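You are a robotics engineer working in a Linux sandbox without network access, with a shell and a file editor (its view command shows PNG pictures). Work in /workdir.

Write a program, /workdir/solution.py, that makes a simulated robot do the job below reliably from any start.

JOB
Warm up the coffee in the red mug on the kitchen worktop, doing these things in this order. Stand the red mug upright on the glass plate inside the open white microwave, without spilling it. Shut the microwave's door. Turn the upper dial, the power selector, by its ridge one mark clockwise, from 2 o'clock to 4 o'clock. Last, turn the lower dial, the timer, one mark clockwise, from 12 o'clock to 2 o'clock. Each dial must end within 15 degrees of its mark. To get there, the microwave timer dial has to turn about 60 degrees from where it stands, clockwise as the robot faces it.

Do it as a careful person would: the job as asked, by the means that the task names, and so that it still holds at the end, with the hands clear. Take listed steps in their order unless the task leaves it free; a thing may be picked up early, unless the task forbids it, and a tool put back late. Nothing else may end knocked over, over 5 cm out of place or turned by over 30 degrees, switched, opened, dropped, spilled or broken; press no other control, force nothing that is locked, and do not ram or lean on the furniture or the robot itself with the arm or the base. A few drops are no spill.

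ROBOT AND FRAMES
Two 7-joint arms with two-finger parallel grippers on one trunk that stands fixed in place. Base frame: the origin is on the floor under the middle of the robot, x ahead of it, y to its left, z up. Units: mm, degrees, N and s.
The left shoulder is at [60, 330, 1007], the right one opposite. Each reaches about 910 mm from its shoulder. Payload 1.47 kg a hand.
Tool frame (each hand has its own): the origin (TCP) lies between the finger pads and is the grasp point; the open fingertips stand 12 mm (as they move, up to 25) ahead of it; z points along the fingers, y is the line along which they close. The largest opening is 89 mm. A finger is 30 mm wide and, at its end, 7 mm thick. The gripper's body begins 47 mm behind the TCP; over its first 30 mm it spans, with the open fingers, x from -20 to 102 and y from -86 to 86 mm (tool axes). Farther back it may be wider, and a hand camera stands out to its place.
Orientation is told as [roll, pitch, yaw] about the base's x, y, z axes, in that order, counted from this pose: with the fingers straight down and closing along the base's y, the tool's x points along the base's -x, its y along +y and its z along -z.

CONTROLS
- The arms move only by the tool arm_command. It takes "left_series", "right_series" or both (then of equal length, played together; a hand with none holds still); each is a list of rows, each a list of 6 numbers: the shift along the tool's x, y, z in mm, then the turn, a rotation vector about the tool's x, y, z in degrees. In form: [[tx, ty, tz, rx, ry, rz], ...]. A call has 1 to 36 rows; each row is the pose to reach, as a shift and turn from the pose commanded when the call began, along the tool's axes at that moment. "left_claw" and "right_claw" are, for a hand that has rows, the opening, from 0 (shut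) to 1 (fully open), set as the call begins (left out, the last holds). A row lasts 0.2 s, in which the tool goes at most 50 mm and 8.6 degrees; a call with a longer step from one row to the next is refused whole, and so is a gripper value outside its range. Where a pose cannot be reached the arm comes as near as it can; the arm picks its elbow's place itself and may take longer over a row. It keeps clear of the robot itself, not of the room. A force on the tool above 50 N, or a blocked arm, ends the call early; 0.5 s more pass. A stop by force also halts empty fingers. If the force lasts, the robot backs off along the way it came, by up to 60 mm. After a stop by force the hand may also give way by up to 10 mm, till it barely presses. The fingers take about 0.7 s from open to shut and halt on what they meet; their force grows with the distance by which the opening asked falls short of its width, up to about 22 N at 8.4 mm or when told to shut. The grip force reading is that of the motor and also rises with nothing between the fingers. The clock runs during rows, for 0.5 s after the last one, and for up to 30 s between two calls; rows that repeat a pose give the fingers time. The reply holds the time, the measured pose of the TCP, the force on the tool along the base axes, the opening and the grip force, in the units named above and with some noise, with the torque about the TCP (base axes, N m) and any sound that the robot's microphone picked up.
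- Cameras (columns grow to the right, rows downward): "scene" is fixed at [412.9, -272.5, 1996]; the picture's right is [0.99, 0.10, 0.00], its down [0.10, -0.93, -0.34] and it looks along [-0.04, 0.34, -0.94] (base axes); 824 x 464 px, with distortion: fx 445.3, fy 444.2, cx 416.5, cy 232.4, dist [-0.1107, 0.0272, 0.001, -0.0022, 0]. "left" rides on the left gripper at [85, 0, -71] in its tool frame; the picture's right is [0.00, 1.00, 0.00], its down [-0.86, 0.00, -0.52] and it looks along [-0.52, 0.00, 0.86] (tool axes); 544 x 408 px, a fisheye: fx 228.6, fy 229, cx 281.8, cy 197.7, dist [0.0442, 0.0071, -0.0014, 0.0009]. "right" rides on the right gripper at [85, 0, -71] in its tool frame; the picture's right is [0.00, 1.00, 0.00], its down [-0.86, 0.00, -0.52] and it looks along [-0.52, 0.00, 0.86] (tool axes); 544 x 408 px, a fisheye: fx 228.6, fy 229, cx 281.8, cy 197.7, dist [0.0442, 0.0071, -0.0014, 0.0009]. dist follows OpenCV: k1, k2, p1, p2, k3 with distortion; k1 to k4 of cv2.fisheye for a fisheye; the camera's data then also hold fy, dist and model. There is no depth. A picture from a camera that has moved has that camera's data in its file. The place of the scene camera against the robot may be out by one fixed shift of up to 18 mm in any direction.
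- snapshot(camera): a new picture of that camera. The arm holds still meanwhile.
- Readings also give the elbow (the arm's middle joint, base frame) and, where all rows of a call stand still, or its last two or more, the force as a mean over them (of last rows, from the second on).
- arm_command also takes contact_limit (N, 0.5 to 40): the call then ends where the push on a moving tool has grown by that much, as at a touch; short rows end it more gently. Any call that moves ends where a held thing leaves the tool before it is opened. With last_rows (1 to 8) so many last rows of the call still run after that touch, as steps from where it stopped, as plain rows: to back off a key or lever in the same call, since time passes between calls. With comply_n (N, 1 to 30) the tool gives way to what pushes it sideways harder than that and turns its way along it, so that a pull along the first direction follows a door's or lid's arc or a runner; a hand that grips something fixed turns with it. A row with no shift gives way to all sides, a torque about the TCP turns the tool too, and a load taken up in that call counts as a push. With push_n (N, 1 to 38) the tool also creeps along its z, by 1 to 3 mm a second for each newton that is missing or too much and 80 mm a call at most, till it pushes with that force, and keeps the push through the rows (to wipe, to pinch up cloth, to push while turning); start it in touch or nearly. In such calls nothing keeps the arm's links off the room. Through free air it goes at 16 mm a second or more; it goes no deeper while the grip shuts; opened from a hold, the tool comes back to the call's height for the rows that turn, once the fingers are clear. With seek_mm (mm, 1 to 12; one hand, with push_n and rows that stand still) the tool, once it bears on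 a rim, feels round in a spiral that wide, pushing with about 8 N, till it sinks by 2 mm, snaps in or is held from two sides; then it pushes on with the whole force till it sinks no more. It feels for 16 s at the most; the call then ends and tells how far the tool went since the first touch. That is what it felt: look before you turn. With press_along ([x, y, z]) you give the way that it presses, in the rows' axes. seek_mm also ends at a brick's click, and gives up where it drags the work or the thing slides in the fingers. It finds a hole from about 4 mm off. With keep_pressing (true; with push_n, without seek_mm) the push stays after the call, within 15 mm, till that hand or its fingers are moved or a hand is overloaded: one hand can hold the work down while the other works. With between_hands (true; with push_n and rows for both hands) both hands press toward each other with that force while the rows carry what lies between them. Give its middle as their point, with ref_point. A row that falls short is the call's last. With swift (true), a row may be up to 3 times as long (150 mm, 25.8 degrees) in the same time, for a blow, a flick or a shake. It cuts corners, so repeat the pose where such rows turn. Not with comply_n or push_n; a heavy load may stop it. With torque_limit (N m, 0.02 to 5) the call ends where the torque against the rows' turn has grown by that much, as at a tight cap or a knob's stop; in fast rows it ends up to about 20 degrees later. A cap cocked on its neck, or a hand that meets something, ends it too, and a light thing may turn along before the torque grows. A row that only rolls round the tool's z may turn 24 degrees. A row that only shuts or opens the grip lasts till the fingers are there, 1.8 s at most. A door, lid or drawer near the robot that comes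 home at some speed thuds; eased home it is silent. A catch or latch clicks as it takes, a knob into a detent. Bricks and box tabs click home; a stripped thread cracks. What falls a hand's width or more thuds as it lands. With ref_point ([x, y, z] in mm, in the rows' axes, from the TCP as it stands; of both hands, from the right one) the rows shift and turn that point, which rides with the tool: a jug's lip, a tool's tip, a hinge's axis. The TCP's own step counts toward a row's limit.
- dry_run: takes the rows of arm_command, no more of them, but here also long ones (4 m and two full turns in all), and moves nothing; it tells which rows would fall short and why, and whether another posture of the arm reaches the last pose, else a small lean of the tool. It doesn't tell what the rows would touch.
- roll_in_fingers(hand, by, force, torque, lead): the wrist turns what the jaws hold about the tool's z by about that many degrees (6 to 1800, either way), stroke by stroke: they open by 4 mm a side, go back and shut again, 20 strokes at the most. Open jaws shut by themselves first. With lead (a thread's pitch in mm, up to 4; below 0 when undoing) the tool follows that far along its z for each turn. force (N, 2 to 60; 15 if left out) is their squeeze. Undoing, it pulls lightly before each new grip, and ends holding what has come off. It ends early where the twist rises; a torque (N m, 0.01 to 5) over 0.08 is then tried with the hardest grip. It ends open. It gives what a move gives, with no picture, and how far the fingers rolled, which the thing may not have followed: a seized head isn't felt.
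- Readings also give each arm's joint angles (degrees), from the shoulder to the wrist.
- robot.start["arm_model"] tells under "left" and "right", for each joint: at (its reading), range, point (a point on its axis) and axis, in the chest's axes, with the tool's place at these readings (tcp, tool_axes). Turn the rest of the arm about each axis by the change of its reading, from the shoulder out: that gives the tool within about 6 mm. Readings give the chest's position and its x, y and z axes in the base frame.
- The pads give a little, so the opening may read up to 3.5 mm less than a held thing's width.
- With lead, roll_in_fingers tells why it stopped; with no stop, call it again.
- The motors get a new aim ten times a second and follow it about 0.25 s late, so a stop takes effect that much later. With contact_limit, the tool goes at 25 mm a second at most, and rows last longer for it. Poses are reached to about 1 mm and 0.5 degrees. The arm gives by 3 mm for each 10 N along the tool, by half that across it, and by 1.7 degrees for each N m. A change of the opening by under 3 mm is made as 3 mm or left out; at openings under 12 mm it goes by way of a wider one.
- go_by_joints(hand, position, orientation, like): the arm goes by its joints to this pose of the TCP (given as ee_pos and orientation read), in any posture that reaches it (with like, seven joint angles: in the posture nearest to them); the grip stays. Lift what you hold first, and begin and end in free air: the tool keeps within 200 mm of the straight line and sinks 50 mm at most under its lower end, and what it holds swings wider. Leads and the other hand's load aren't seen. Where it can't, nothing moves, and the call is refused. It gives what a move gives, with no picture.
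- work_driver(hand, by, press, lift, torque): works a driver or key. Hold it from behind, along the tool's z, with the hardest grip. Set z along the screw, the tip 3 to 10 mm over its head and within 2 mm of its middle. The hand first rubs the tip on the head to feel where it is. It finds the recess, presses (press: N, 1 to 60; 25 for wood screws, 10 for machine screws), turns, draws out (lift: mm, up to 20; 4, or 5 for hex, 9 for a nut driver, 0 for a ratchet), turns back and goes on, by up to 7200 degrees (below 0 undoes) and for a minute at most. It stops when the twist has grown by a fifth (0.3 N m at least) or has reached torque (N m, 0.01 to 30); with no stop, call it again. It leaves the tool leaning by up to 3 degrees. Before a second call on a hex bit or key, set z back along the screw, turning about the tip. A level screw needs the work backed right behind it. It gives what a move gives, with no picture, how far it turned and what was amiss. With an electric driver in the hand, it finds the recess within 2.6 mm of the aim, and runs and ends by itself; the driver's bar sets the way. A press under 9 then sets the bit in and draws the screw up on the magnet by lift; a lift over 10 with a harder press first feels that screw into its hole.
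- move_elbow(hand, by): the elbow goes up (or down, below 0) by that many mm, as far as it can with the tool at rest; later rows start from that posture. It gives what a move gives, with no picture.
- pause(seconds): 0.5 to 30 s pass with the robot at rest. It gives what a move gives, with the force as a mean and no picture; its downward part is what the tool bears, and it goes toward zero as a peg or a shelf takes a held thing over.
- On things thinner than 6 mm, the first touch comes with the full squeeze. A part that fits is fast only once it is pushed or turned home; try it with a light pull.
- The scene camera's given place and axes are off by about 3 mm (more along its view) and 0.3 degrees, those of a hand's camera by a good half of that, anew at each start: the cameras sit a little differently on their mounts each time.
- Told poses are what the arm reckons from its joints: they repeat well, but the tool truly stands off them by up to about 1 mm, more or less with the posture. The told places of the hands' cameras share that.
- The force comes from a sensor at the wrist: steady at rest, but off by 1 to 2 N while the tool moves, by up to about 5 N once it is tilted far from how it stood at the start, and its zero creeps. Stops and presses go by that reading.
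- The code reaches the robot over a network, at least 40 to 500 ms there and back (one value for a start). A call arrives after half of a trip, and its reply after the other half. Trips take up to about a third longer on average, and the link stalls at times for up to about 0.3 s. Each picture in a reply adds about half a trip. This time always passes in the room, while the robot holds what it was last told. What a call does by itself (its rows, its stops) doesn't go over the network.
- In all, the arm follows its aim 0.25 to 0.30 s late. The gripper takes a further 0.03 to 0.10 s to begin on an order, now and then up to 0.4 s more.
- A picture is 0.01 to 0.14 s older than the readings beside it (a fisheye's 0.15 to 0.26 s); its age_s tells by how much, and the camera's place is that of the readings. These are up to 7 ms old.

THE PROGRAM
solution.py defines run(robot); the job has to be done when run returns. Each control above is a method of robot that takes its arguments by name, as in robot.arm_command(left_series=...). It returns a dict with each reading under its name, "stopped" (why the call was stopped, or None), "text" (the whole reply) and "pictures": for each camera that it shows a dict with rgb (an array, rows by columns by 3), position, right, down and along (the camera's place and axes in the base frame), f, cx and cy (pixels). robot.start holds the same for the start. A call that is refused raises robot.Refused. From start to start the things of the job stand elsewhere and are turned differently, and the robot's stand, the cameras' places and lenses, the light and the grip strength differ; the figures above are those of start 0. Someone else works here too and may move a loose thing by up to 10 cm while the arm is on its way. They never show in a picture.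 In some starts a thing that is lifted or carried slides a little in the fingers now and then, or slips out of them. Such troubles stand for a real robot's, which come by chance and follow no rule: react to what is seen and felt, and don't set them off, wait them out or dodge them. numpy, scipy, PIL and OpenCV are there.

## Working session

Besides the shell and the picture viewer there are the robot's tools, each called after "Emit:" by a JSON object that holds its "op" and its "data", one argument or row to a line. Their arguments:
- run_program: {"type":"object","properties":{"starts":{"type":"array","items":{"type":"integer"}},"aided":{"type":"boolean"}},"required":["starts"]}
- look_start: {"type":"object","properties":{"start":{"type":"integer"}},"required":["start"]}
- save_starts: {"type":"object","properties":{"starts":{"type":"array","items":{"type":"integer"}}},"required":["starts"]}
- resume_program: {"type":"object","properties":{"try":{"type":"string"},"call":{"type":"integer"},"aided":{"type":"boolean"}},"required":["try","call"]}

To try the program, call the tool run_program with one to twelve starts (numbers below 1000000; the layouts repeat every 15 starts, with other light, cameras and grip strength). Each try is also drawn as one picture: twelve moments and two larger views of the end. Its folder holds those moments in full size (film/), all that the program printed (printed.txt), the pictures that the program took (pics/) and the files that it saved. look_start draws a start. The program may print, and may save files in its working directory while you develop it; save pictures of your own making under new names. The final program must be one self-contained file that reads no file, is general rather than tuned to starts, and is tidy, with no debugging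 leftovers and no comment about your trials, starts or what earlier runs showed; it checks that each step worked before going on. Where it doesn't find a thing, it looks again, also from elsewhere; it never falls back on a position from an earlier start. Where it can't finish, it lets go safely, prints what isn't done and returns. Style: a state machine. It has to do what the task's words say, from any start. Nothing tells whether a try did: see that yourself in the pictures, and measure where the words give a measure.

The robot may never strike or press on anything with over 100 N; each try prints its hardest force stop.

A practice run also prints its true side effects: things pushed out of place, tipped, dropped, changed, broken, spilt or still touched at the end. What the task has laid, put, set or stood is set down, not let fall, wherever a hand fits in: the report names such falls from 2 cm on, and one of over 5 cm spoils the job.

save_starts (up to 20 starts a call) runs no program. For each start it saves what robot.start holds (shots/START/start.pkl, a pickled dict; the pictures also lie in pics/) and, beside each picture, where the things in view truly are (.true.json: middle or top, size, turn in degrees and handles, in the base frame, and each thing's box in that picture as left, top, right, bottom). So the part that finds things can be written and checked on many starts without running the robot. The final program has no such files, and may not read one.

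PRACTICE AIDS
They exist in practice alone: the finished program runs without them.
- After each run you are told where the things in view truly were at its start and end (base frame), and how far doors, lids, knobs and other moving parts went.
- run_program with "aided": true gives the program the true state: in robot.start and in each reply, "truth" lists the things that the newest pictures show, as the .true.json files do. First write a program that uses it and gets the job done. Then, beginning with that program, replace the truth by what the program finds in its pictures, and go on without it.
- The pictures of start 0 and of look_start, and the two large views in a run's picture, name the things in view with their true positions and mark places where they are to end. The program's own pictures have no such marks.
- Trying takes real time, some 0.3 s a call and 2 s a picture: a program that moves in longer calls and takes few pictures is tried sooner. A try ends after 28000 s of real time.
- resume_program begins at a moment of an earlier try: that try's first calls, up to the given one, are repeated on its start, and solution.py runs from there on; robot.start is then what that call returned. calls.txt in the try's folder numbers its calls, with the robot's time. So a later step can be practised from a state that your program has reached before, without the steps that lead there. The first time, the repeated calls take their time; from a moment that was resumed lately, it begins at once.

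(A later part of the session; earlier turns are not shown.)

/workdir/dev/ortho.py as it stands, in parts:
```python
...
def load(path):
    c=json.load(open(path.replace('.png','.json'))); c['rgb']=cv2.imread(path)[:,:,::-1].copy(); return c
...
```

View /workdir/runs/005_start0/film.png

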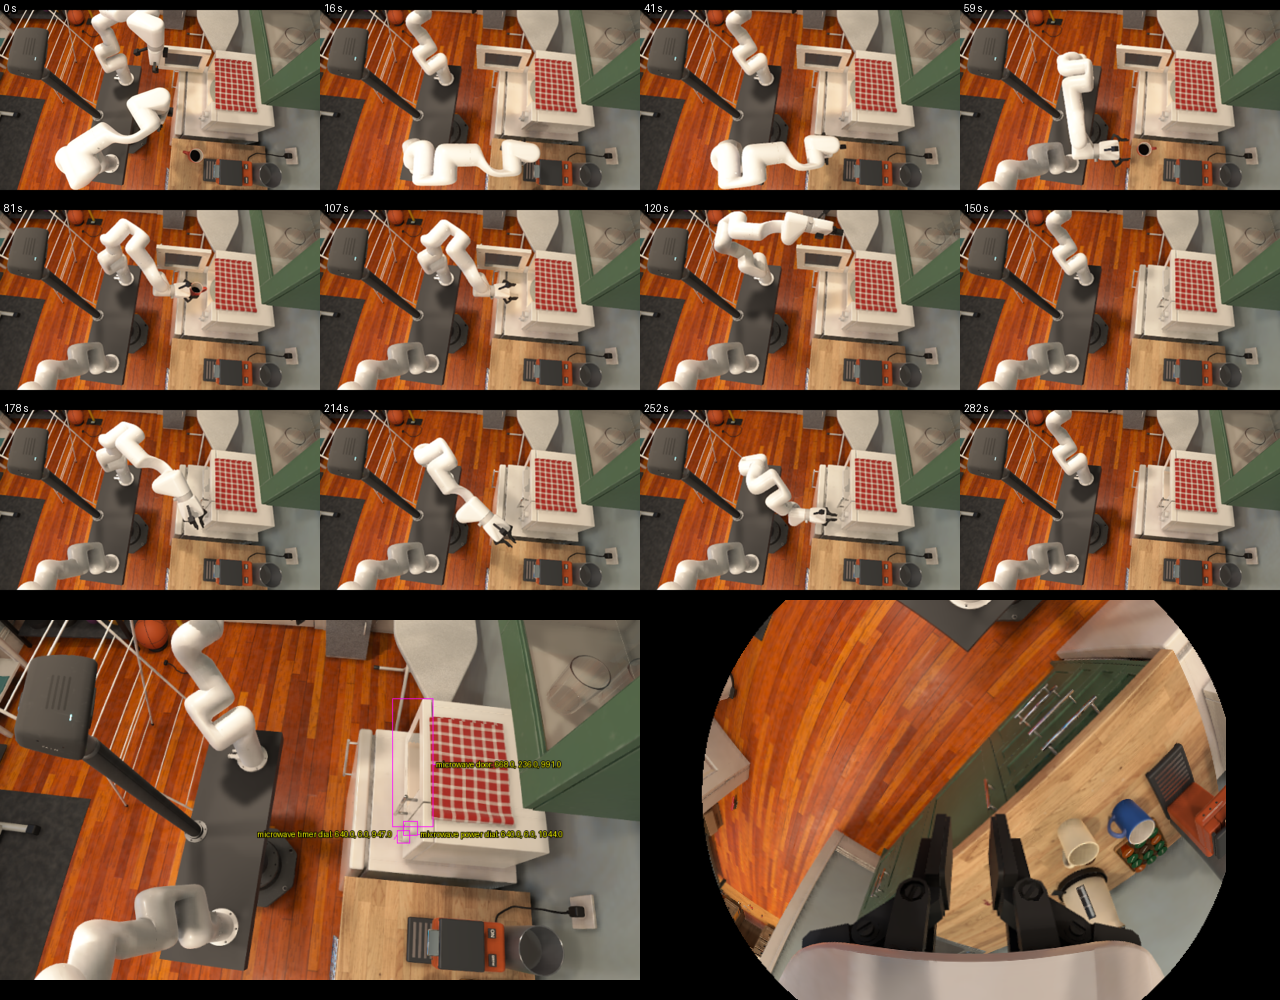

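```bash
cd /workdir && grep -v go_by runs/005_start3/log.txt | sed -e 's/ q=\[[^]]*\]//g' -e "s/_series//" | cut -c1-330; grep -c go_by runs/005_start3/log.txt runs/005_start0/log.txt
```

```text
2 find_microwave t=3.0 pause None {'seconds': 0.5} p=[342.5, 190.3, 1213.5] F=[0.1, 0.0, 0.0] M=[-0.01, 0.01, 0.0] w=88.8 p=[504.2, -223.2, 1199.8] F=[0.0, -0.2, 0.4] M=[0.02, 0.04, 0.0] w=88.8
3 find_microwave snapshot right #3
5 find_microwave t=6.8 pause None {'seconds': 0.5} p=[524.2, 166.9, 1200.0] F=[-0.7, -1.0, -0.4] M=[0.13, -0.1, 0.07] w=88.8 p=[504.3, -223.0, 1199.8] F=[-0.2, -0.1, -0.1] M=[0.02, -0.02, 0.0] w=88.8
6 find_microwave snapshot left #4
12 load_mug t=20.6 pause None {'seconds': 0.5} p=[511.3, -309.8, 1061.9] F=[-1.8, -1.1, -0.8] M=[0.02, -0.15, 0.19] w=88.8 p=[250.1, -560.2, 1270.1] F=[0.3, -0.3, 0.0] M=[0.05, 0.06, -0.01] w=88.8
13 load_mug snapshot left #5
14 load_mug t=23.4 arm_c left {'left': 7} p=[526.1, -312.3, 962.1] F=[-1.9, -1.3, -0.7] M=[0.03, -0.14, 0.22] w=88.8
15 load_mug t=24.7 pause None {'seconds': 0.5} p=[526.0, -312.3, 962.1] F=[-1.7, -1.2, -0.8] M=[0.03, -0.14, 0.21] w=88.8 p=[250.1, -560.2, 1270.1] F=[0.3, -0.3, -0.1] M=[0.04, 0.04, -0.02] w=88.8
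16 load_mug snapshot left #6
17 load_mug t=26.2 arm_c left {'left': 1} p=[526.0, -312.3, 962.1] F=[-1.6, -1.2, -0.6] M=[0.04, -0.12, 0.21] w=88.8
18 load_mug t=30.5 arm_c left {'left': 6, 'contact_limit': 4} p=[609.8, -327.7, 952.1] F=[-2.0, -1.1, -1.0] M=[0.04, -0.18, 0.19] w=88.8
19 load_mug t=31.8 pause None {'seconds': 0.5} p=[610.0, -327.3, 952.1] F=[-1.8, -1.1, -0.8] M=[0.03, -0.15, 0.2] w=88.8 p=[250.1, -560.2, 1270.1] F=[0.4, -0.2, 0.0] M=[0.03, 0.06, -0.01] w=88.8
20 load_mug snapshot left #7
21 load_mug t=34.3 arm_c left {'left': 5, 'left_claw': 0.0} p=[609.9, -327.5, 952.1] F=[-1.4, -1.0, -0.5] M=[0.14, -0.21, 0.2] w=77.2
22 load_mug t=35.7 arm_c left {'left': 2} p=[610.1, -327.5, 962.9] F=[-1.4, -1.2, -4.6] M=[0.04, -0.12, 0.2] w=77.2
23 load_mug t=37.0 pause None {'seconds': 0.5} p=[610.1, -327.6, 963.3] F=[-1.3, -1.2, -4.7] M=[0.04, -0.12, 0.21] w=77.2 p=[250.2, -560.2, 1270.1] F=[0.5, -0.3, 0.1] M=[0.05, 0.08, -0.01] w=88.8
24 load_mug snapshot left #8
25 load_mug t=42.6 arm_c left {'left': 21} p=[629.2, -59.8, 964.6] F=[-1.4, -1.6, -4.2] M=[0.08, -0.08, 0.24] w=77.2
26 load_mug t=47.7 arm_c left {'left': 21} p=[687.5, 186.0, 956.5] F=[-1.5, -1.4, -4.1] M=[0.08, -0.07, 0.16] w=76.8
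27 load_mug t=49.0 pause None {'seconds': 0.5} p=[687.4, 186.0, 956.7] F=[-1.5, -1.6, -4.2] M=[0.09, -0.08, 0.19] w=76.8 p=[250.2, -560.2, 1270.1] F=[0.3, 0.0, 0.2] M=[-0.01, 0.06, -0.02] w=88.8
28 load_mug snapshot left #9
29 load_mug t=59.9 arm_c left {'left': 15, 'contact_limit': 6} p=[919.3, 227.4, 955.5] F=[-1.6, -1.3, -4.1] M=[0.08, -0.07, 0.16] w=76.8
30 load_mug t=61.2 pause None {'seconds': 0.5} p=[919.1, 227.0, 955.8] F=[-1.4, -1.3, -4.0] M=[0.07, -0.03, 0.15] w=76.8 p=[250.3, -560.1, 1270.1] F=[0.3, 0.1, 0.1] M=[-0.03, 0.04, -0.01] w=88.8
31 load_mug snapshot left #10
32 load_mug t=62.7 arm_c left {'left': 1} p=[919.3, 227.3, 954.0] F=[-1.4, -1.3, -3.8] M=[0.06, -0.01, 0.14] w=76.8
33 load_mug t=65.5 arm_c left {'left': 14, 'contact_limit': 2.5} p=[919.0, 226.9, 944.0] F=[-1.3, -1.2, -2.7] M=[0.13, -0.05, 0.16] w=76.8 STOP stopped in row 10 (left hand): the force on the tool changed by as much as was asked; the commanded pose now lies on the row's line, as far along as the tool got stopped in row 10 (left 
34 load_mug t=67.8 arm_c left {'left': 5, 'left_claw': 1.0} p=[918.9, 226.9, 943.9] F=[-1.3, -1.6, -0.4] M=[0.09, -0.07, 0.18] w=88.4
35 load_mug t=69.1 pause None {'seconds': 0.5} p=[919.0, 226.9, 944.0] F=[-1.4, -1.7, -0.2] M=[0.08, -0.05, 0.2] w=88.4 p=[250.1, -560.2, 1270.1] F=[0.6, 0.1, 0.2] M=[-0.02, 0.1, -0.01] w=88.8
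36 load_mug snapshot left #11
37 load_mug t=75.3 arm_c left {'left': 24} p=[687.4, 186.1, 948.9] F=[-1.3, -1.4, -0.3] M=[0.08, -0.07, 0.17] w=88.4
38 load_mug t=76.6 pause None {'seconds': 0.5} p=[687.5, 186.0, 948.8] F=[-1.1, -1.5, -0.3] M=[0.09, -0.06, 0.18] w=88.4 p=[250.1, -560.2, 1270.1] F=[0.2, 0.0, 0.0] M=[0.0, 0.03, -0.01] w=88.8
39 load_mug snapshot left #12
40 shut_door t=79.8 arm_c left {'left': 5, 'left_claw': 0.0} p=[687.5, 186.1, 948.8] F=[-1.2, -1.2, -0.4] M=[0.08, -0.08, 0.14] w=0.0
45 shut_door t=88.4 pause None {'seconds': 0.5} p=[512.2, 479.0, 1100.4] F=[-0.5, 0.4, -0.1] M=[-0.06, -0.05, 0.04] w=0.0 p=[250.2, -560.1, 1270.1] F=[0.2, -0.2, 0.3] M=[0.03, 0.04, -0.01] w=88.8
46 shut_door snapshot left #13
47 shut_door t=95.9 arm_c left {'left': 31} p=[690.8, 165.2, 1101.4] F=[-1.0, -0.9, -0.5] M=[0.1, -0.14, 0.11] w=0.0
48 shut_door t=97.2 pause None {'seconds': 0.5} p=[690.7, 165.3, 1101.4] F=[-0.9, -0.5, -0.4] M=[0.06, -0.12, 0.07] w=0.0 p=[250.1, -560.2, 1270.1] F=[0.4, -0.5, 0.1] M=[0.07, 0.07, -0.01] w=88.8
49 shut_door snapshot left #14
50 shut_door t=103.0 arm_c left {'left': 22, 'contact_limit': 25} p=[726.4, 156.3, 1100.3] F=[-19.6, -0.2, -0.4] M=[0.1, 0.09, 0.08] w=0.0 heard: click
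51 shut_door t=105.1 arm_c left {'left': 6} p=[653.5, 179.5, 1099.9] F=[-0.5, -0.5, -0.4] M=[0.04, -0.08, 0.04] w=0.0
52 shut_door t=106.4 pause None {'seconds': 0.5} p=[653.8, 179.6, 1099.6] F=[-0.7, -0.7, -0.5] M=[0.06, -0.12, 0.08] w=0.0 p=[249.9, -560.1, 1270.4] F=[0.4, 0.1, -0.2] M=[-0.01, 0.07, 0.01] w=88.8
53 shut_door snapshot left #15
57 set_power t=118.4 arm_c right {'right': 5, 'right_claw': 0.2247191011235955} p=[249.9, -560.1, 1270.4] F=[0.4, -0.1, -0.2] M=[0.02, 0.06, 0.0] w=19.6
63 set_power t=127.4 pause None {'seconds': 0.5} p=[250.1, 560.3, 1269.7] F=[-0.1, -0.2, 0.5] M=[0.03, -0.02, 0.0] w=0.0 p=[632.5, 5.8, 1044.2] F=[0.2, 0.4, -0.4] M=[0.07, -0.01, -0.12] w=19.6
64 set_power snapshot right #16
65 set_power t=131.3 arm_c right {'right': 13} p=[682.4, 6.2, 1043.9] F=[0.0, -0.5, -0.5] M=[0.07, -0.03, 0.02] w=19.6
66 set_power t=132.7 pause None {'seconds': 0.5} p=[250.2, 560.2, 1269.7] F=[0.2, -0.2, 0.3] M=[0.02, 0.03, 0.01] w=0.0 p=[683.0, 6.2, 1044.0] F=[0.3, 0.1, -0.3] M=[0.07, -0.01, -0.07] w=19.6
67 set_power snapshot right #17
68 set_power t=137.1 arm_c right {'right': 19, 'contact_limit': 3} p=[707.0, 6.0, 1043.1] F=[-0.3, 0.1, -0.3] M=[0.07, 0.01, -0.08] w=19.6 STOP stopped in row 16 (right hand): the force on the tool changed by as much as was asked; the commanded pose now lies on the row's line, as far along as the tool got stopped in row 16 (righ
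69 set_power t=138.1 arm_c right {'right': 1} p=[704.7, 6.0, 1045.4] F=[0.1, 0.4, -0.2] M=[0.07, 0.01, -0.11] w=19.6
70 set_power t=140.2 arm_c right {'right': 5, 'right_claw': 0.0} p=[704.9, 5.4, 1045.1] F=[-0.1, -2.5, -0.2] M=[0.07, -0.05, -0.17] w=8.8
71 set_power t=144.8 arm_c right {'right': 19} p=[705.0, 5.6, 1043.7] F=[-0.2, -3.3, -0.5] M=[0.08, 0.01, -0.11] w=8.8 heard: click
72 set_power t=146.8 arm_c right {'right': 5, 'right_claw': 0.2247191011235955} p=[704.8, 6.8, 1043.9] F=[-0.1, 0.2, -0.4] M=[0.07, -0.02, -0.09] w=20.0
73 set_power t=148.2 arm_c right {'right': 2} p=[682.5, 5.9, 1044.0] F=[0.7, 0.2, 0.0] M=[0.08, 0.04, -0.09] w=20.0
74 set_power t=154.2 arm_c right {'right': 26} p=[633.4, 6.4, 1044.0] F=[0.2, 0.5, -0.3] M=[0.07, 0.01, -0.11] w=20.0
75 set_power t=155.6 pause None {'seconds': 0.5} p=[250.2, 560.2, 1269.7] F=[0.1, 0.1, 0.1] M=[-0.02, 0.02, 0.01] w=0.0 p=[633.4, 6.4, 1043.9] F=[0.3, 0.6, -0.2] M=[0.06, 0.03, -0.12] w=20.0
76 set_power snapshot right #18
78 set_timer t=159.1 pause None {'seconds': 0.5} p=[250.2, 560.2, 1269.7] F=[0.2, 0.1, 0.4] M=[-0.03, 0.04, 0.01] w=0.0 p=[632.9, 5.7, 947.3] F=[0.0, 0.3, -0.6] M=[0.07, -0.04, -0.09] w=20.0
79 set_timer snapshot right #19
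80 set_timer t=161.0 arm_c right {'right': 3} p=[682.8, 6.5, 947.3] F=[-0.2, 0.5, -0.3] M=[0.06, 0.0, -0.1] w=20.0
81 set_timer t=162.4 pause None {'seconds': 0.5} p=[250.3, 560.2, 1269.7] F=[-0.1, 0.4, 0.1] M=[-0.08, -0.01, 0.01] w=0.0 p=[682.9, 6.1, 947.1] F=[0.3, 0.1, -0.2] M=[0.07, 0.02, -0.06] w=20.0
82 set_timer snapshot right #20
83 set_timer t=166.9 arm_c right {'right': 19, 'contact_limit': 3} p=[706.8, 6.1, 946.0] F=[-0.1, 0.0, -0.7] M=[0.07, -0.03, -0.06] w=20.0 STOP stopped in row 15 (right hand): the force on the tool changed by as much as was asked; the commanded pose now lies on the row's line, as far along as the tool got stopped in row 15 (righ
84 set_timer t=167.9 arm_c right {'right': 1} p=[704.7, 5.1, 947.8] F=[0.4, -0.1, -0.6] M=[0.06, -0.04, -0.01] w=20.0
85 set_timer t=170.0 arm_c right {'right': 5, 'right_claw': 0.0} p=[704.7, 6.4, 947.2] F=[0.5, 2.4, -0.7] M=[0.07, -0.58, 0.0] w=8.8
86 set_timer t=174.7 arm_c right {'right': 19} p=[704.6, 6.3, 947.1] F=[1.0, 3.0, -0.1] M=[0.07, 0.13, 0.19] w=8.8
87 set_timer t=176.8 arm_c right {'right': 5, 'right_claw': 0.2247191011235955} p=[704.9, 5.9, 947.0] F=[0.2, -0.2, -0.4] M=[0.07, -0.01, -0.02] w=20.0
88 set_timer t=178.0 arm_c right {'right': 2} p=[682.8, 5.2, 947.1] F=[0.7, -0.2, -0.4] M=[0.07, 0.0, -0.03] w=20.0
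89 set_timer t=181.5 arm_c right {'right': 13} p=[633.0, 6.3, 947.6] F=[-0.1, 0.1, -0.6] M=[0.08, -0.03, -0.06] w=20.0
90 set_timer t=182.9 pause None {'seconds': 0.5} p=[250.2, 560.2, 1269.7] F=[-0.2, 0.2, 0.2] M=[-0.04, -0.03, 0.0] w=0.0 p=[633.1, 6.3, 947.5] F=[0.1, 0.0, -0.4] M=[0.08, -0.02, -0.06] w=20.0
91 set_timer snapshot right #21
runs/005_start3/log.txt:24
runs/005_start0/log.txt:63
```

```bash
cd /workdir && grep -E "go_by" runs/005_start0/log.txt | sed -e 's/ F=\[[^]]*\] M=\[[^]]*\]//g' -e "s/_series//" | cut -c1-230; grep -E "click|thud|heard" runs/005_start0/log.txt | cut -c1-250
```

```text
1 find_microwave t=1.5 go_by right {'like': [36.0, -39.0, -9.0, 120.0, -14.0, 75.0, -162.0]} p=[404.0, -222.8, 1200.0] w=88.8 q=[36, -39, -9, 120, -14, 75, -162]
4 find_microwave t=4.5 go_by left {'like': [57.0, -36.0, -11.0, 123.0, -41.0, 72.0, -117.0]} p=[424.0, 167.0, 1199.4] w=88.8 q=[55, -36, -10, 123, -40, 72, -118]
7 ready_mug t=8.0 go_by left {'like': [50.0, -40.0, -24.0, 102.0, -37.0, 101.0, -128.0]} p=[396.9, 395.9, 1260.7] w=88.8 q=[48, -39, -24, 102, -36, 100, -129]
8 ready_mug t=9.4 go_by left {'like': [44.0, -43.0, -39.0, 81.0, -33.0, 129.0, -139.0]} p=[249.5, 560.1, 1269.8] w=88.8 q=[43, -43, -38, 82, -33, 129, -140]
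9 ready_mug t=10.8 go_by right {'like': [30.0, -11.0, -13.0, 98.0, -4.0, 82.0, -160.0]} p=[506.0, -220.2, 1172.9] w=88.8 q=[30, -11, -13, 98, -4, 82, -160]
10 ready_mug t=12.4 go_by right {'like': [24.0, 17.0, -17.0, 75.0, 5.0, 88.0, -159.0]} p=[604.8, -227.6, 1092.6] w=88.8 q=[24, 17, -17, 75, 5, 88, -160]
35 load_mug t=49.5 go_by right {'like': [25.0, -15.0, -24.0, 88.0, -11.0, 103.0, -74.0]} p=[436.1, -396.9, 1226.8] w=88.8 q=[20, -15, -21, 88, -10, 103, -75]
36 load_mug t=51.9 go_by right {'like': [23.0, -33.0, -37.0, 83.0, -23.0, 122.0, -152.0]} p=[250.1, -560.4, 1270.3] w=88.8 q=[23, -33, -38, 83, -23, 122, -152]
37 load_mug t=55.4 go_by left {'like': [59.0, -6.0, -19.0, 84.0, -57.0, 105.0, -12.0]} p=[497.8, 256.6, 1306.3] w=88.8 q=[54, -6, -15, 84, -56, 105, -12]
38 load_mug t=58.8 go_by left {'like': [75.0, 31.0, 1.0, 86.0, -82.0, 81.0, 116.0]} p=[435.7, -214.5, 1062.1] w=88.8 q=[74, 31, 3, 86, -82, 82, 116]
67 shut_door t=113.5 go_by left {'like': [52.0, -31.0, -18.0, 140.0, -132.0, 44.0, 154.0]} p=[526.9, 135.1, 1218.7] w=0.0 q=[52, -31, -17, 140, -131, 44, 154]
68 shut_door t=118.1 go_by left {'like': [58.0, -66.0, -16.0, 140.0, -133.0, 39.0, 155.0]} p=[377.2, 225.5, 1437.5] w=0.0 q=[5, -52, 15, 150, 18, -39, 44]
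69 shut_door t=119.9 go_by left {'like': [-13.0, -36.0, 9.0, 134.0, 22.0, 8.0, 47.0]} p=[537.8, 363.1, 1306.8] w=0.0 q=[-14, -36, 10, 134, 24, 8, 46]
70 shut_door t=121.7 go_by left {'like': [-32.0, -21.0, 4.0, 118.0, 27.0, 55.0, 49.0]} p=[517.5, 490.7, 1169.7] w=0.0 q=[-30, -21, 2, 118, 26, 55, 49]
71 shut_door t=123.5 go_by left {'like': [-52.0, -7.0, 6.0, 108.0, 34.0, 101.0, 58.0]} p=[412.4, 479.0, 1100.2] w=0.0 q=[-49, -7, 4, 108, 34, 101, 58]
81 set_power t=144.5 go_by left {'like': [-24.0, -43.0, 25.0, 111.0, 32.0, 78.0, 41.0]} p=[406.3, 155.9, 1260.9] w=0.0 q=[-23, -43, 25, 111, 32, 78, 42]
82 set_power t=147.1 go_by left {'like': [10.0, -43.0, -7.0, 96.0, -1.0, 104.0, -49.0]} p=[295.6, 336.0, 1324.1] w=0.0 q=[9, -43, -6, 96, 0, 104, -49]
83 set_power t=149.7 go_by left {'like': [44.0, -43.0, -39.0, 81.0, -33.0, 129.0, -139.0]} p=[250.1, 560.1, 1270.1] w=0.0 q=[43, -42, -39, 82, -33, 129, -140]
85 set_power t=154.1 go_by right {'like': [33.0, -18.0, -30.0, 88.0, -5.0, 73.0, -136.0]} p=[539.4, -363.4, 1321.5] w=19.9 q=[34, -19, -31, 88, -6, 73, -136]
86 set_power go_by_joints REFUSED it found no way there; nothing moved {'hand': 'right', 'position': [655.1528961975677, -115.73862165902494, 1365.2539493479503], 'orientation': [68.29268166777618, -13.444425636022743, -58.4678698
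87 set_power t=156.2 go_by right {'like': [57.0, -3.0, -28.0, 100.0, 26.0, 23.0, -113.0]} p=[617.2, -13.5, 1283.4] w=19.9 q=[48, -3, -19, 100, 27, 23, -113]
88 set_power t=157.9 go_by right {'like': [75.0, 6.0, -18.0, 106.0, 46.0, -10.0, -82.0]} p=[486.2, 193.5, 1231.6] w=19.9 q=[75, 6, -17, 105, 52, -10, -88]
89 set_power t=159.4 go_by right {'like': [79.0, 20.0, -23.0, 113.0, 60.0, -37.0, -53.0]} p=[541.1, 115.9, 1100.8] w=19.9 q=[78, 19, -21, 113, 59, -37, -53]
90 set_power t=161.5 go_by right {'like': [84.0, 34.0, -29.0, 121.0, 68.0, -63.0, -19.0]} p=[532.9, 5.8, 1044.2] w=19.9 q=[26, 38, 38, 117, 52, -89, -38]
91 set_power t=163.9 go_by right {'like': [27.0, 11.0, 24.0, 107.0, 36.0, -41.0, -64.0]} p=[584.2, 76.2, 1277.2] w=19.9 q=[27, 11, 24, 108, 37, -41, -64]
92 set_power t=165.7 go_by right {'like': [28.0, -15.0, 10.0, 98.0, 21.0, 7.0, -89.0]} p=[493.1, 17.3, 1491.7] w=19.9 q=[31, -15, 8, 98, 19, 7, -87]
93 set_power t=168.2 go_by right {'like': [26.0, -21.0, -6.0, 93.0, 6.0, 45.0, -110.0]} p=[527.5, -150.1, 1430.9] w=19.9 q=[26, -21, -6, 93, 6, 45, -110]
94 set_power t=169.8 go_by right {'like': [25.0, -27.0, -21.0, 88.0, -8.0, 84.0, -131.0]} p=[456.0, -385.2, 1346.8] w=19.9 q=[24, -27, -21, 89, -8, 83, -131]
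95 set_power t=171.5 go_by right {'like': [23.0, -33.0, -37.0, 83.0, -23.0, 122.0, -152.0]} p=[249.3, -559.6, 1270.1] w=19.9 q=[23, -33, -37, 84, -23, 122, -152]
97 set_power t=174.9 go_by left {'like': [53.0, -28.0, -31.0, 83.0, -9.0, 102.0, -114.0]} p=[406.6, 297.7, 1319.3] w=19.9 q=[52, -28, -30, 82, -8, 103, -114]
98 set_power t=176.5 go_by left {'like': [63.0, -12.0, -33.0, 93.0, 10.0, 62.0, -89.0]} p=[517.8, 58.5, 1273.0] w=19.9 q=[59, -12, -30, 93, 11, 62, -89]
99 set_power t=178.2 go_by left {'like': [73.0, 3.0, -35.0, 104.0, 29.0, 22.0, -64.0]} p=[572.4, -86.3, 1184.7] w=19.9 q=[62, 3, -24, 104, 28, 21, -63]
100 set_power t=179.6 go_by left {'like': [68.0, 11.0, -26.0, 107.0, 37.0, -7.0, -47.0]} p=[600.3, -101.6, 1173.8] w=19.9 q=[67, 10, -25, 108, 34, -7, -44]
101 set_power t=181.3 go_by left {'like': [75.0, 18.0, -28.0, 111.0, 46.0, -35.0, -31.0]} p=[598.1, -76.9, 1166.1] w=19.9 q=[39, 17, 15, 108, 51, -42, -46]
102 set_power t=182.6 go_by left {'like': [62.0, 23.0, -9.0, 113.0, 56.0, -64.0, -25.0]} p=[567.1, -32.0, 1145.5] w=19.9 q=[62, 23, -8, 113, 56, -64, -25]
103 set_power t=184.0 go_by left {'like': [87.0, 33.0, -33.0, 124.0, 67.0, -62.0, -16.0]} p=[532.4, 6.0, 1044.0] w=19.9 q=[88, 34, -35, 124, 67, -62, -16]
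118 set_timer t=214.1 go_by left {'like': [88.0, 17.0, -36.0, 108.0, 46.0, -17.0, -36.0]} p=[540.2, -171.5, 1150.6] w=19.9 q=[89, 18, -37, 107, 48, -16, -37]
119 set_timer t=215.8 go_by left {'like': [73.0, -3.0, -37.0, 99.0, 20.0, 32.0, -70.0]} p=[559.5, -55.8, 1246.3] w=19.9 q=[74, -3, -38, 99, 19, 32, -70]
120 set_timer t=218.4 go_by left {'like': [59.0, -23.0, -38.0, 90.0, -7.0, 81.0, -105.0]} p=[501.9, 246.0, 1284.4] w=19.9 q=[56, -22, -37, 90, -6, 80, -106]
121 set_timer t=221.0 go_by left {'like': [44.0, -43.0, -39.0, 81.0, -33.0, 129.0, -139.0]} p=[251.3, 560.0, 1269.6] w=19.9 q=[43, -42, -39, 82, -33, 129, -140]
122 set_timer t=223.9 go_by right {'like': [34.0, -18.0, -30.0, 92.0, -6.0, 74.0, -118.0]} p=[537.5, -352.2, 1278.1] w=19.9 q=[31, -18, -28, 92, -5, 74, -118]
123 set_timer t=225.7 go_by right {'like': [45.0, -3.0, -23.0, 101.0, 11.0, 25.0, -83.0]} p=[648.6, -89.1, 1259.9] w=19.9 q=[38, -3, -16, 101, 12, 25, -84]
124 set_timer t=227.3 go_by right {'like': [59.0, 8.0, -12.0, 106.0, 27.0, -2.0, -72.0]} p=[549.8, 157.2, 1194.1] w=19.9 q=[57, 8, -10, 106, 24, -2, -70]
125 set_timer t=228.7 go_by right {'like': [80.0, 19.0, -7.0, 110.0, 42.0, -28.0, -61.0]} p=[370.5, 292.2, 1104.5] w=19.9 q=[80, 19, -7, 111, 41, -29, -60]
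126 set_timer go_by_joints REFUSED it found no way there; nothing moved {'hand': 'right', 'position': [532.6564827673278, 6.000000000000057, 946.9999999999994], 'orientation': [-179.99506572638964, 89.9999999981666, 0.004934274069
127 set_timer go_by_joints REFUSED it found no way there; nothing moved {'hand': 'right', 'position': [532.6564827673269, 5.999999999999432, 946.9999999999993], 'orientation': [-179.99436218730443, 89.99999999816659, 0.00563781315
128 set_timer go_by_joints REFUSED it found no way there; nothing moved {'hand': 'right', 'position': [532.6564827673274, 6.000000000000114, 947.0000000000006], 'orientation': [-179.99433388617223, 89.9999999981666, 0.005666114286
129 set_timer t=232.0 go_by right {'like': [66.0, 6.0, -15.0, 104.0, 25.0, 9.0, -83.0]} p=[496.0, 194.3, 1194.1] w=19.9 q=[63, 6, -12, 104, 23, 9, -82]
130 set_timer t=233.6 go_by right {'like': [51.0, -7.0, -22.0, 97.0, 9.0, 47.0, -106.0]} p=[565.4, -36.3, 1250.6] w=19.9 q=[49, -7, -20, 98, 9, 46, -106]
131 set_timer t=235.9 go_by right {'like': [37.0, -20.0, -30.0, 90.0, -7.0, 84.0, -129.0]} p=[498.1, -336.0, 1273.4] w=19.9 q=[37, -20, -29, 90, -7, 84, -129]
132 set_timer t=238.3 go_by right {'like': [23.0, -33.0, -37.0, 83.0, -23.0, 122.0, -152.0]} p=[249.9, -559.9, 1270.2] w=19.9 q=[23, -33, -37, 84, -23, 122, -152]
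133 set_timer t=240.6 go_by left {'like': [53.0, -27.0, -30.0, 83.0, -9.0, 102.0, -111.0]} p=[411.0, 289.2, 1314.1] w=19.9 q=[52, -26, -30, 83, -9, 102, -112]
134 set_timer t=243.0 go_by left {'like': [62.0, -7.0, -31.0, 93.0, 10.0, 61.0, -83.0]} p=[527.3, 32.9, 1236.4] w=19.9 q=[55, -7, -25, 93, 11, 61, -84]
135 set_timer t=244.8 go_by left {'like': [66.0, 21.0, -30.0, 95.0, 22.0, 17.0, -64.0]} p=[622.5, -129.4, 1106.6] w=19.9 q=[65, 21, -29, 95, 21, 16, -63]
136 set_timer t=246.4 go_by left {'like': [77.0, 36.0, -32.0, 109.0, 45.0, -23.0, -32.0]} p=[605.7, -116.4, 978.6] w=19.9 q=[75, 35, -30, 109, 46, -23, -34]
137 set_timer go_by_joints REFUSED it found no way there; nothing moved {'hand': 'left', 'position': [532.6564827673269, 5.999999999999773, 947.0000000000002], 'orientation': [179.959543994867, 89.99999999495591, -0.04045600833828
138 set_timer t=248.3 go_by left {'like': [74.0, 39.0, -23.0, 112.0, 52.0, -59.0, -12.0]} p=[577.6, -70.2, 1036.2] w=19.9 q=[73, 38, -22, 112, 52, -59, -12]
139 set_timer t=249.6 go_by left {'like': [79.0, 47.0, -24.0, 122.0, 65.0, -68.0, -4.0]} p=[532.5, 6.1, 947.2] w=19.9 q=[78, 46, -23, 122, 64, -69, -4]
154 clear_hands t=274.3 go_by left {'like': [78.0, 28.0, -25.0, 106.0, 44.0, -24.0, -27.0]} p=[553.8, -190.7, 1069.6] w=19.9 q=[78, 28, -26, 106, 44, -24, -27]
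155 clear_hands t=276.7 go_by left {'like': [69.0, 10.0, -29.0, 100.0, 24.0, 14.0, -55.0]} p=[577.6, -134.6, 1180.8] w=19.9 q=[64, 10, -23, 100, 22, 14, -54]
156 clear_hands t=278.4 go_by left {'like': [61.0, -8.0, -32.0, 94.0, 5.0, 53.0, -83.0]} p=[563.5, 53.5, 1259.7] w=19.9 q=[55, -7, -27, 94, 7, 53, -84]
157 clear_hands t=280.0 go_by left {'like': [52.0, -25.0, -35.0, 88.0, -14.0, 91.0, -111.0]} p=[470.4, 324.3, 1290.1] w=19.9 q=[51, -25, -34, 88, -14, 90, -111]
158 clear_hands t=281.6 go_by left {'like': [44.0, -43.0, -39.0, 81.0, -33.0, 129.0, -139.0]} p=[249.3, 559.8, 1269.8] w=19.9 q=[43, -43, -38, 82, -33, 129, -139]
77 shut_door t=138.1 arm_c left {'left_series': 22, 'contact_limit': 25} p=[627.1, 157.6, 1100.6] F=[-17.0, 0.3, 1.1] M=[0.03, 0.03, 0.07] w=0.0 q=[-77, -45, 75, 112, 62, 49, 150] heard: click
112 set_power t=201.2 arm_c left {'left_series': 19} p=[604.6, 6.9, 1045.1] F=[-2.0, 3.1, 2.9] M=[0.01, 0.08, -0.11] w=8.8 q=[98, 53, -60, 117, 64, -39, -120] heard: click
```

```bash
cd /workdir && cat dev/sheet.py dev/base.py dev/edges.py dev/calib.py dev/ortho.py; ls runs/005_start3/pics | head -50; python3 dev/sheet.py pics/s3.png 4 0.62 $(ls runs/005_start3/pics/*.png | tail -n +4)
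```

```text
import sys,cv2,numpy as np
def sheet(ims,cols,out,scale=1.0):
    ims=[cv2.imread(i) if isinstance(i,str) else i for i in ims]
    h=max(i.shape[0] for i in ims); w=max(i.shape[1] for i in ims)
    ims=[cv2.copyMakeBorder(i,0,h-i.shape[0],0,w-i.shape[1],cv2.BORDER_CONSTANT) for i in ims]
    while len(ims)%cols: ims.append(np.zeros_like(ims[0]))
    S=np.vstack([np.hstack(ims[i:i+cols]) for i in range(0,len(ims),cols)])
    if scale!=1: S=cv2.resize(S,None,fx=scale,fy=scale,interpolation=cv2.INTER_AREA if scale<1 else cv2.INTER_CUBIC)
    cv2.imwrite(out,S)
if __name__=='__main__':
    sheet(sys.argv[4:],int(sys.argv[2]),sys.argv[1],float(sys.argv[3]))
import numpy as np, cv2, pickle, json
from scipy.spatial.transform import Rotation as Rot
DOWN = np.diag([-1.0, 1.0, -1.0])
def pose(R, p):
    T = np.eye(4); T[:3,:3] = R; T[:3,3] = p; return T
def from_rpy(rpy): return Rot.from_euler('xyz', rpy, degrees=True).as_matrix() @ DOWN
def to_rpy(R): return Rot.from_matrix(R @ DOWN).as_euler('xyz', degrees=True)
def tool_pose(r, h): return pose(from_rpy(r[h+'_orientation']), r[h+'_ee_pos'])
def aim(yaw, dip, roll=0.0):
    """fingers along heading yaw, dipping by dip; roll 0 = camera on top"""
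    y, d = np.radians([yaw, dip])
    z = np.array([np.cos(y)*np.cos(d), np.sin(y)*np.cos(d), -np.sin(d)])
    x = np.array([np.cos(y)*np.sin(d), np.sin(y)*np.sin(d), np.cos(d)])
    return np.column_stack([x, np.cross(z, x), z]) @ Rot.from_euler('z', roll, degrees=True).as_matrix()
def rows_to(T0, T1, mm=30, deg=7):
    D = np.linalg.inv(T0) @ T1
    rv = Rot.from_matrix(D[:3,:3]).as_rotvec(degrees=True)
    n = int(max(1, np.ceil(np.linalg.norm(D[:3,3])/mm), np.ceil(np.linalg.norm(rv)/deg)))
    return [list(np.r_[D[:3,3], rv]*k/n) for k in range(1, n+1)]
def project(c, P):
    P = np.asarray(P, float); d = P - np.asarray(c['position'])
    x, y, z = d @ np.asarray(c['right']), d @ np.asarray(c['down']), d @ np.asarray(c['along'])
    k = c['dist']
    if c['model'] == 'fisheye':
        r = np.hypot(x, y) + 1e-9; t = np.arctan2(r, z); t2 = t*t
        s = t*(1+t2*(k[0]+t2*(k[1]+t2*(k[2]+t2*k[3]))))/r
        u, v = x*s, y*s
    else:
        z = np.where(z > 1, z, np.nan); a, b = x/z, y/z; r2 = a*a+b*b
        g = 1+r2*(k[0]+r2*(k[1]+r2*k[4]))
        u = a*g+2*k[2]*a*b+k[3]*(r2+2*a*a); v = b*g+k[2]*(r2+2*b*b)+2*k[3]*a*b
    return np.stack([c['f']*u+c['cx'], c['fy']*v+c['cy']], -1)
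def rays(c, uv):
    uv = np.asarray(uv, float).reshape(-1,1,2)
    K = np.array([[c['f'],0,c['cx']],[0,c['fy'],c['cy']],[0,0,1]])
    if c['model']=='fisheye': n = cv2.fisheye.undistortPoints(uv, K, np.asarray(c['dist'],float))
    else: n = cv2.undistortPoints(uv, K, np.asarray(c['dist'],float))
    n = n.reshape(-1,2)
    d = n[:,:1]*np.asarray(c['right'])+n[:,1:]*np.asarray(c['down'])+np.asarray(c['along'])
    return d/np.linalg.norm(d,axis=1,keepdims=True)
def triangulate(obs):
    A = np.zeros((3,3)); b = np.zeros(3)
    for c, uv in obs:
        d = rays(c, uv)[0]; M = np.eye(3)-np.outer(d,d); A += M; b += M@np.asarray(c['position'])
    P = np.linalg.solve(A,b)
    return P, [float(np.round(np.linalg.norm(project(c,P)-uv),1)) for c,uv in obs]
from ortho import *
from scipy.optimize import least_squares
from scipy.ndimage import map_coordinates, gaussian_filter1d
def seg(a,b,inward,n):
    a,b=np.asarray(a,float),np.asarray(b,float); t=(np.arange(n)[:,None]+.5)/n
    d=(b-a)/np.linalg.norm(b-a)
    return np.stack([a+t*(b-a),np.tile(d,(n,1)),np.tile(np.asarray(inward,float),(n,1))],1)
def lum(rgb): return np.log(cv2.GaussianBlur(rgb.astype(np.float32).mean(2),(0,0),.6)+20)
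def normals(c,E):
    p=project(c,E[:,0]); t=project(c,E[:,0]+E[:,1])-p; w=project(c,E[:,0]+E[:,2])-p
    n=np.stack([-t[:,1],t[:,0]],1); n/=np.linalg.norm(n,axis=1,keepdims=True)+1e-9
    return p,n*np.sign((n*w).sum(1))[:,None]
def search(img,p,n,reach,signed=True):
    s=np.arange(-reach-1,reach+1.01,.25); q=p[:,None]+s[None,:,None]*n[:,None]
    v=map_coordinates(img,[q[...,1],q[...,0]],order=1,mode='nearest')
    g=gaussian_filter1d(v,2.5,axis=1,order=1,mode='nearest')*4
    if not signed: g=np.abs(g)
    k=np.argmax(g*np.exp(-.5*(s/reach)**2),1)
    for _ in range(8):
        i=np.arange(len(k)); k=np.where(g[i,np.minimum(k+1,len(s)-1)]>g[i,k],k+1,np.where(g[i,np.maximum(k-1,0)]>g[i,k],k-1,k))
    return s[k],g[np.arange(len(k)),k]
from edges import *
from kin import tool_pose
def fmodel(w,hx=15,tz=12,hn=15):
    E=[]
    for s in(1,-1):
        y=s*w/2
        E+=[seg((hn-3,y,tz),(-hx+4,y,tz),(0,0,-1),14),seg((-hx,y,tz-4),(-hx,y,-18),(1,0,0),14)]
    return np.concatenate(E)
def local(c,T):
    Ti=np.linalg.inv(T); c=dict(c); c['position']=Ti[:3,:3]@c['position']+Ti[:3,3]
    for k in('right','down','along'): c[k]=Ti[:3,:3]@c[k]
    return c
def ferr(c,T,w):
    c=local(c,T); img=-np.sqrt(cv2.GaussianBlur(c['rgb'].astype(np.float32).mean(2),(0,0),.6)); E=fmodel(w); x=np.zeros(3)
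    for reach in(12,8,4,2,2):
        Ex=E.copy(); Ex[:,0]-=x; p,n=normals(c,Ex); d,g=search(img,p,n,reach); q=p+d[:,None]*n; w=np.clip(g/1.0,0,1)
        x=least_squares(lambda x: np.r_[w*((project(c,E[:,0]-x)-q)*n).sum(1),x/4],x,loss='cauchy',f_scale=max(.5,reach/4)).x
    return x
def calibrated(run):
    S=pickle.load(open(f'/workdir/runs/{run}/shots.pkl','rb')); err={}
    for h in('left','right'):
        e=[ferr(s['picture'],tool_pose(s['reading'],h),s['reading'][h+'_width']) for s in S if s['camera']==h and s['reading'][h+'_width']>88]
        err[h]=np.median(e,0)-[-1.6,0,2.0]; print(h,np.round(err[h],2),np.round(np.std(e,0),2),len(e))
    for s in S:
        if s['camera']!='scene': s['picture']['position']=s['picture']['position']+tool_pose(s['reading'],s['camera'])[:3,:3]@err[s['camera']]
    return S
from base import *
from sheet import sheet
def load(path):
    c=json.load(open(path.replace('.png','.json'))); c['rgb']=cv2.imread(path)[:,:,::-1].copy(); return c
def ortho(c,axis,val,ar,br,s=1.5,grid=50,off=(0,0,0),gain=None):
    """axis x: a=y (left to right descending), b=z ; axis z: a=y, b=x ; axis y: a=x, b=z"""
    a=np.arange(ar[0],ar[1],np.sign(ar[1]-ar[0])/s); b=np.arange(br[0],br[1],np.sign(br[1]-br[0])/s)
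    A,B=np.meshgrid(a,b); V=np.full_like(A,val)
    P={'x':(V,A,B),'z':(B,A,V),'y':(A,V,B)}[axis]
    uv=np.nan_to_num(project(c,np.stack(P,-1)+off),nan=-9).astype(np.float32)
    im=cv2.remap(c['rgb'][:,:,::-1].copy(),uv[...,0],uv[...,1],cv2.INTER_CUBIC)
    if gain: im=np.clip((im.astype(float)-gain[0])*gain[1],0,255).astype(np.uint8)
    ov=im.copy()
    for v in range(int(np.ceil(min(ar)/grid))*grid,int(max(ar)),grid):
        i=int(round(abs(v-ar[0])*s)); cv2.line(ov,(i,0),(i,im.shape[0]),(255,0,0),1); cv2.putText(im,str(v),(i+2,11),0,.38,(0,200,0),1,cv2.LINE_AA)
    for v in range(int(np.ceil(min(br)/grid))*grid,int(max(br)),grid):
        i=int(round(abs(v-br[0])*s)); cv2.line(ov,(0,i),(im.shape[1],i),(255,0,0),1); cv2.putText(im,str(v),(2,i-2),0,.38,(0,200,0),1,cv2.LINE_AA)
    return cv2.addWeighted(im,.75,ov,.25,0)
def truth(s):
    th={}
    for c in ['scene','left','right']:
        for t in json.load(open(f'/workdir/shots/{s}/pics/000_{c}.true.json'))['things']: th.setdefault(t['name'],t)
    return th
def offset(s): return np.array(truth(s)['microwave door']['pivot'])-[654,408,985]
def shot(s,c): return load(f'/workdir/shots/{s}/pics/000_{c}.png')
000_left.json
000_left.png
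000_right.json
000_right.png
000_scene.json
000_scene.png
003_right.json
003_right.png
007_left.json
007_left.png
016_left.json
016_left.png
020_left.json
020_left.png
025_left.json
025_left.png
030_left.json
030_left.png
036_left.json
036_left.png
040_left.json
040_left.png
046_left.json
046_left.png
050_left.json
050_left.png
059_left.json
059_left.png
063_left.json
063_left.png
068_left.json
068_left.png
082_right.json
082_right.png
085_right.json
085_right.png
097_right.json
097_right.png
101_right.json
101_right.png
104_right.json
104_right.png
115_right.json
115_right.png
```

```bash
cd /workdir && cat dev/fake.py; python3 - <<'E'
import pickle
s=pickle.load(open('/workdir/shots/0/start.pkl','rb'))
print(s['arm_model']['left']['range'], s['arm_model']['right']['range'])
E
```

```text
"""Kinematic stand-in for the robot, to try the planner on made-up layouts."""
import sys, pickle, copy, time, numpy as np, importlib.util
spec=importlib.util.spec_from_file_location('S','/workdir/solution.py'); S=importlib.util.module_from_spec(spec); sys.modules['S']=S; spec.loader.exec_module(S)
from scipy.spatial.transform import Rotation as Rot
class Fake:
    class Refused(Exception): pass
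    def __init__(s,start,oven,mug):
        s.start=dict(start); s.arms={h:S.Arm(start,h) for h in S.SIDES}; s.q={h:np.radians(start[h+'_joint angles']) for h in S.SIDES}
        s.w={h:88.8 for h in S.SIDES}; s.oven,s.mug,s.held,s.n,s.travel=oven,mug,None,0,0; s.door=90; s.start['truth']=s.truth(); s.lifts=0
    def truth(s):
        y=S.heading_of(s.mug[:,0]); c=s.mug[:3,3]+19*S.level(y)
        return [dict(name='mug',centre=c,yaw=y,foot_top_z=[s.mug[2,3]]),dict(name='microwave door',pivot=S.place(s.oven,S.HINGE),now=s.door)]
    def read(s,stop=None):
        s.n+=1; r=dict(stopped=stop,text='',clock=s.n,truth=s.truth())
        for h in S.SIDES:
            T=s.arms[h].tool_pose(s.q[h]); r.update({h+'_ee_pos':T[:3,3],h+'_orientation':S.roll_pitch_yaw(T),h+'_width':s.w[h],h+'_joint angles':np.degrees(s.q[h]),h+'_wrist_force':[0,0,0],h+'_wrist_torque':[0,0,0],h+'_grip_force':0})
        return r
    def pause(s,seconds): return s.read()
    def snapshot(s,camera): return s.read()
    def dry_run(s,**k): return dict(stopped=None,text='all rows are reached')
    def go_by_joints(s,hand,position,orientation,like): s.travel+=np.abs(np.radians(like)-s.q[hand]).max(); s.q[hand]=np.radians(like); return s.read()
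    def arm_command(s,**k):
        h='left' if 'left_series' in k else 'right'; A=s.arms[h]; T0=A.tool_pose(s.q[h]); rows=np.array(k[h+'_series'])
        assert len(rows)<=36; d=np.diff(np.vstack([np.zeros(6),rows]),axis=0); assert np.linalg.norm(d[:,:3],axis=1).max()<=50
        if h+'_claw' in k:
            s.w[h]=k[h+'_claw']*88.8
            if s.held and s.held[0]==h: s.held=None
            if s.w[h]<70 and np.linalg.norm((T0-s.mug)[:2,3])<10: s.held=(h,np.linalg.inv(T0)@s.mug); s.w[h]=77; s.lifts+=1
            elif s.w[h]<7 and abs(S.within(s.oven,T0[:3,3])[1]+221)<5: s.w[h]=7
        for i,r in enumerate(rows):
            T=T0@S.pose(Rot.from_rotvec(r[3:],degrees=True).as_matrix(),r[:3]); q,ok=A.solve(s.q[h][None],T,12); s.q[h]=q[0]
            if not ok[0]: print('  !! falls short',s.tag if hasattr(s,'tag') else '')
            if s.held and s.held[0]==h:
                s.mug=T@s.held[1]; f=S.within(s.oven,s.mug[:3,3]); z=902 if f[0]>90 else 910 if f[1]<-357 else 850
                if f[2]<z-.1 and 'contact_limit' in k: s.mug[2,3]=z; return s.read('stopped: the force on the tool changed')
        return s.read()
def layout(n):
    import json
    st=pickle.load(open(f'/workdir/shots/{n}/start.pkl','rb')); th={}
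    for c in ['scene','left','right']:
        for t in json.load(open(f'/workdir/shots/{n}/pics/000_{c}.true.json'))['things']: th.setdefault(t['name'],t)
    m=th['mug']
    return st,S.pose(np.eye(3),np.array(th['microwave door']['pivot'])*[1,1,0]-S.HINGE),S.pose(S.turn('z',m['yaw']),np.r_[m['centre'][:2],910]-19*S.level(m['yaw']))
if __name__=='__main__':
    import io,contextlib
    for n in map(int,sys.argv[1:]):
        f=Fake(*layout(n)); t=time.time(); o=io.StringIO()
        with contextlib.redirect_stdout(o):
            try: S._run(f)
            except S.Setback as e: print('SETBACK',e)
        print(n,f.oven[:2,3],'lifts',f.lifts,'travel',round(np.degrees(f.travel)),'cpu',round(time.time()-t),[l for l in o.getvalue().split('\n') if any(w in l for w in('_move','SETBACK','!!','power ','timer '))],flush=True)
[[-175.0, 175.0], [-116.0, 118.0], [-175.0, 175.0], [-3.0, 181.0], [-175.0, 175.0], [-95.0, 178.0], [-175.0, 175.0]] [[-175.0, 175.0], [-116.0, 118.0], [-175.0, 175.0], [-3.0, 181.0], [-175.0, 175.0], [-95.0, 178.0], [-175.0, 175.0]]
```

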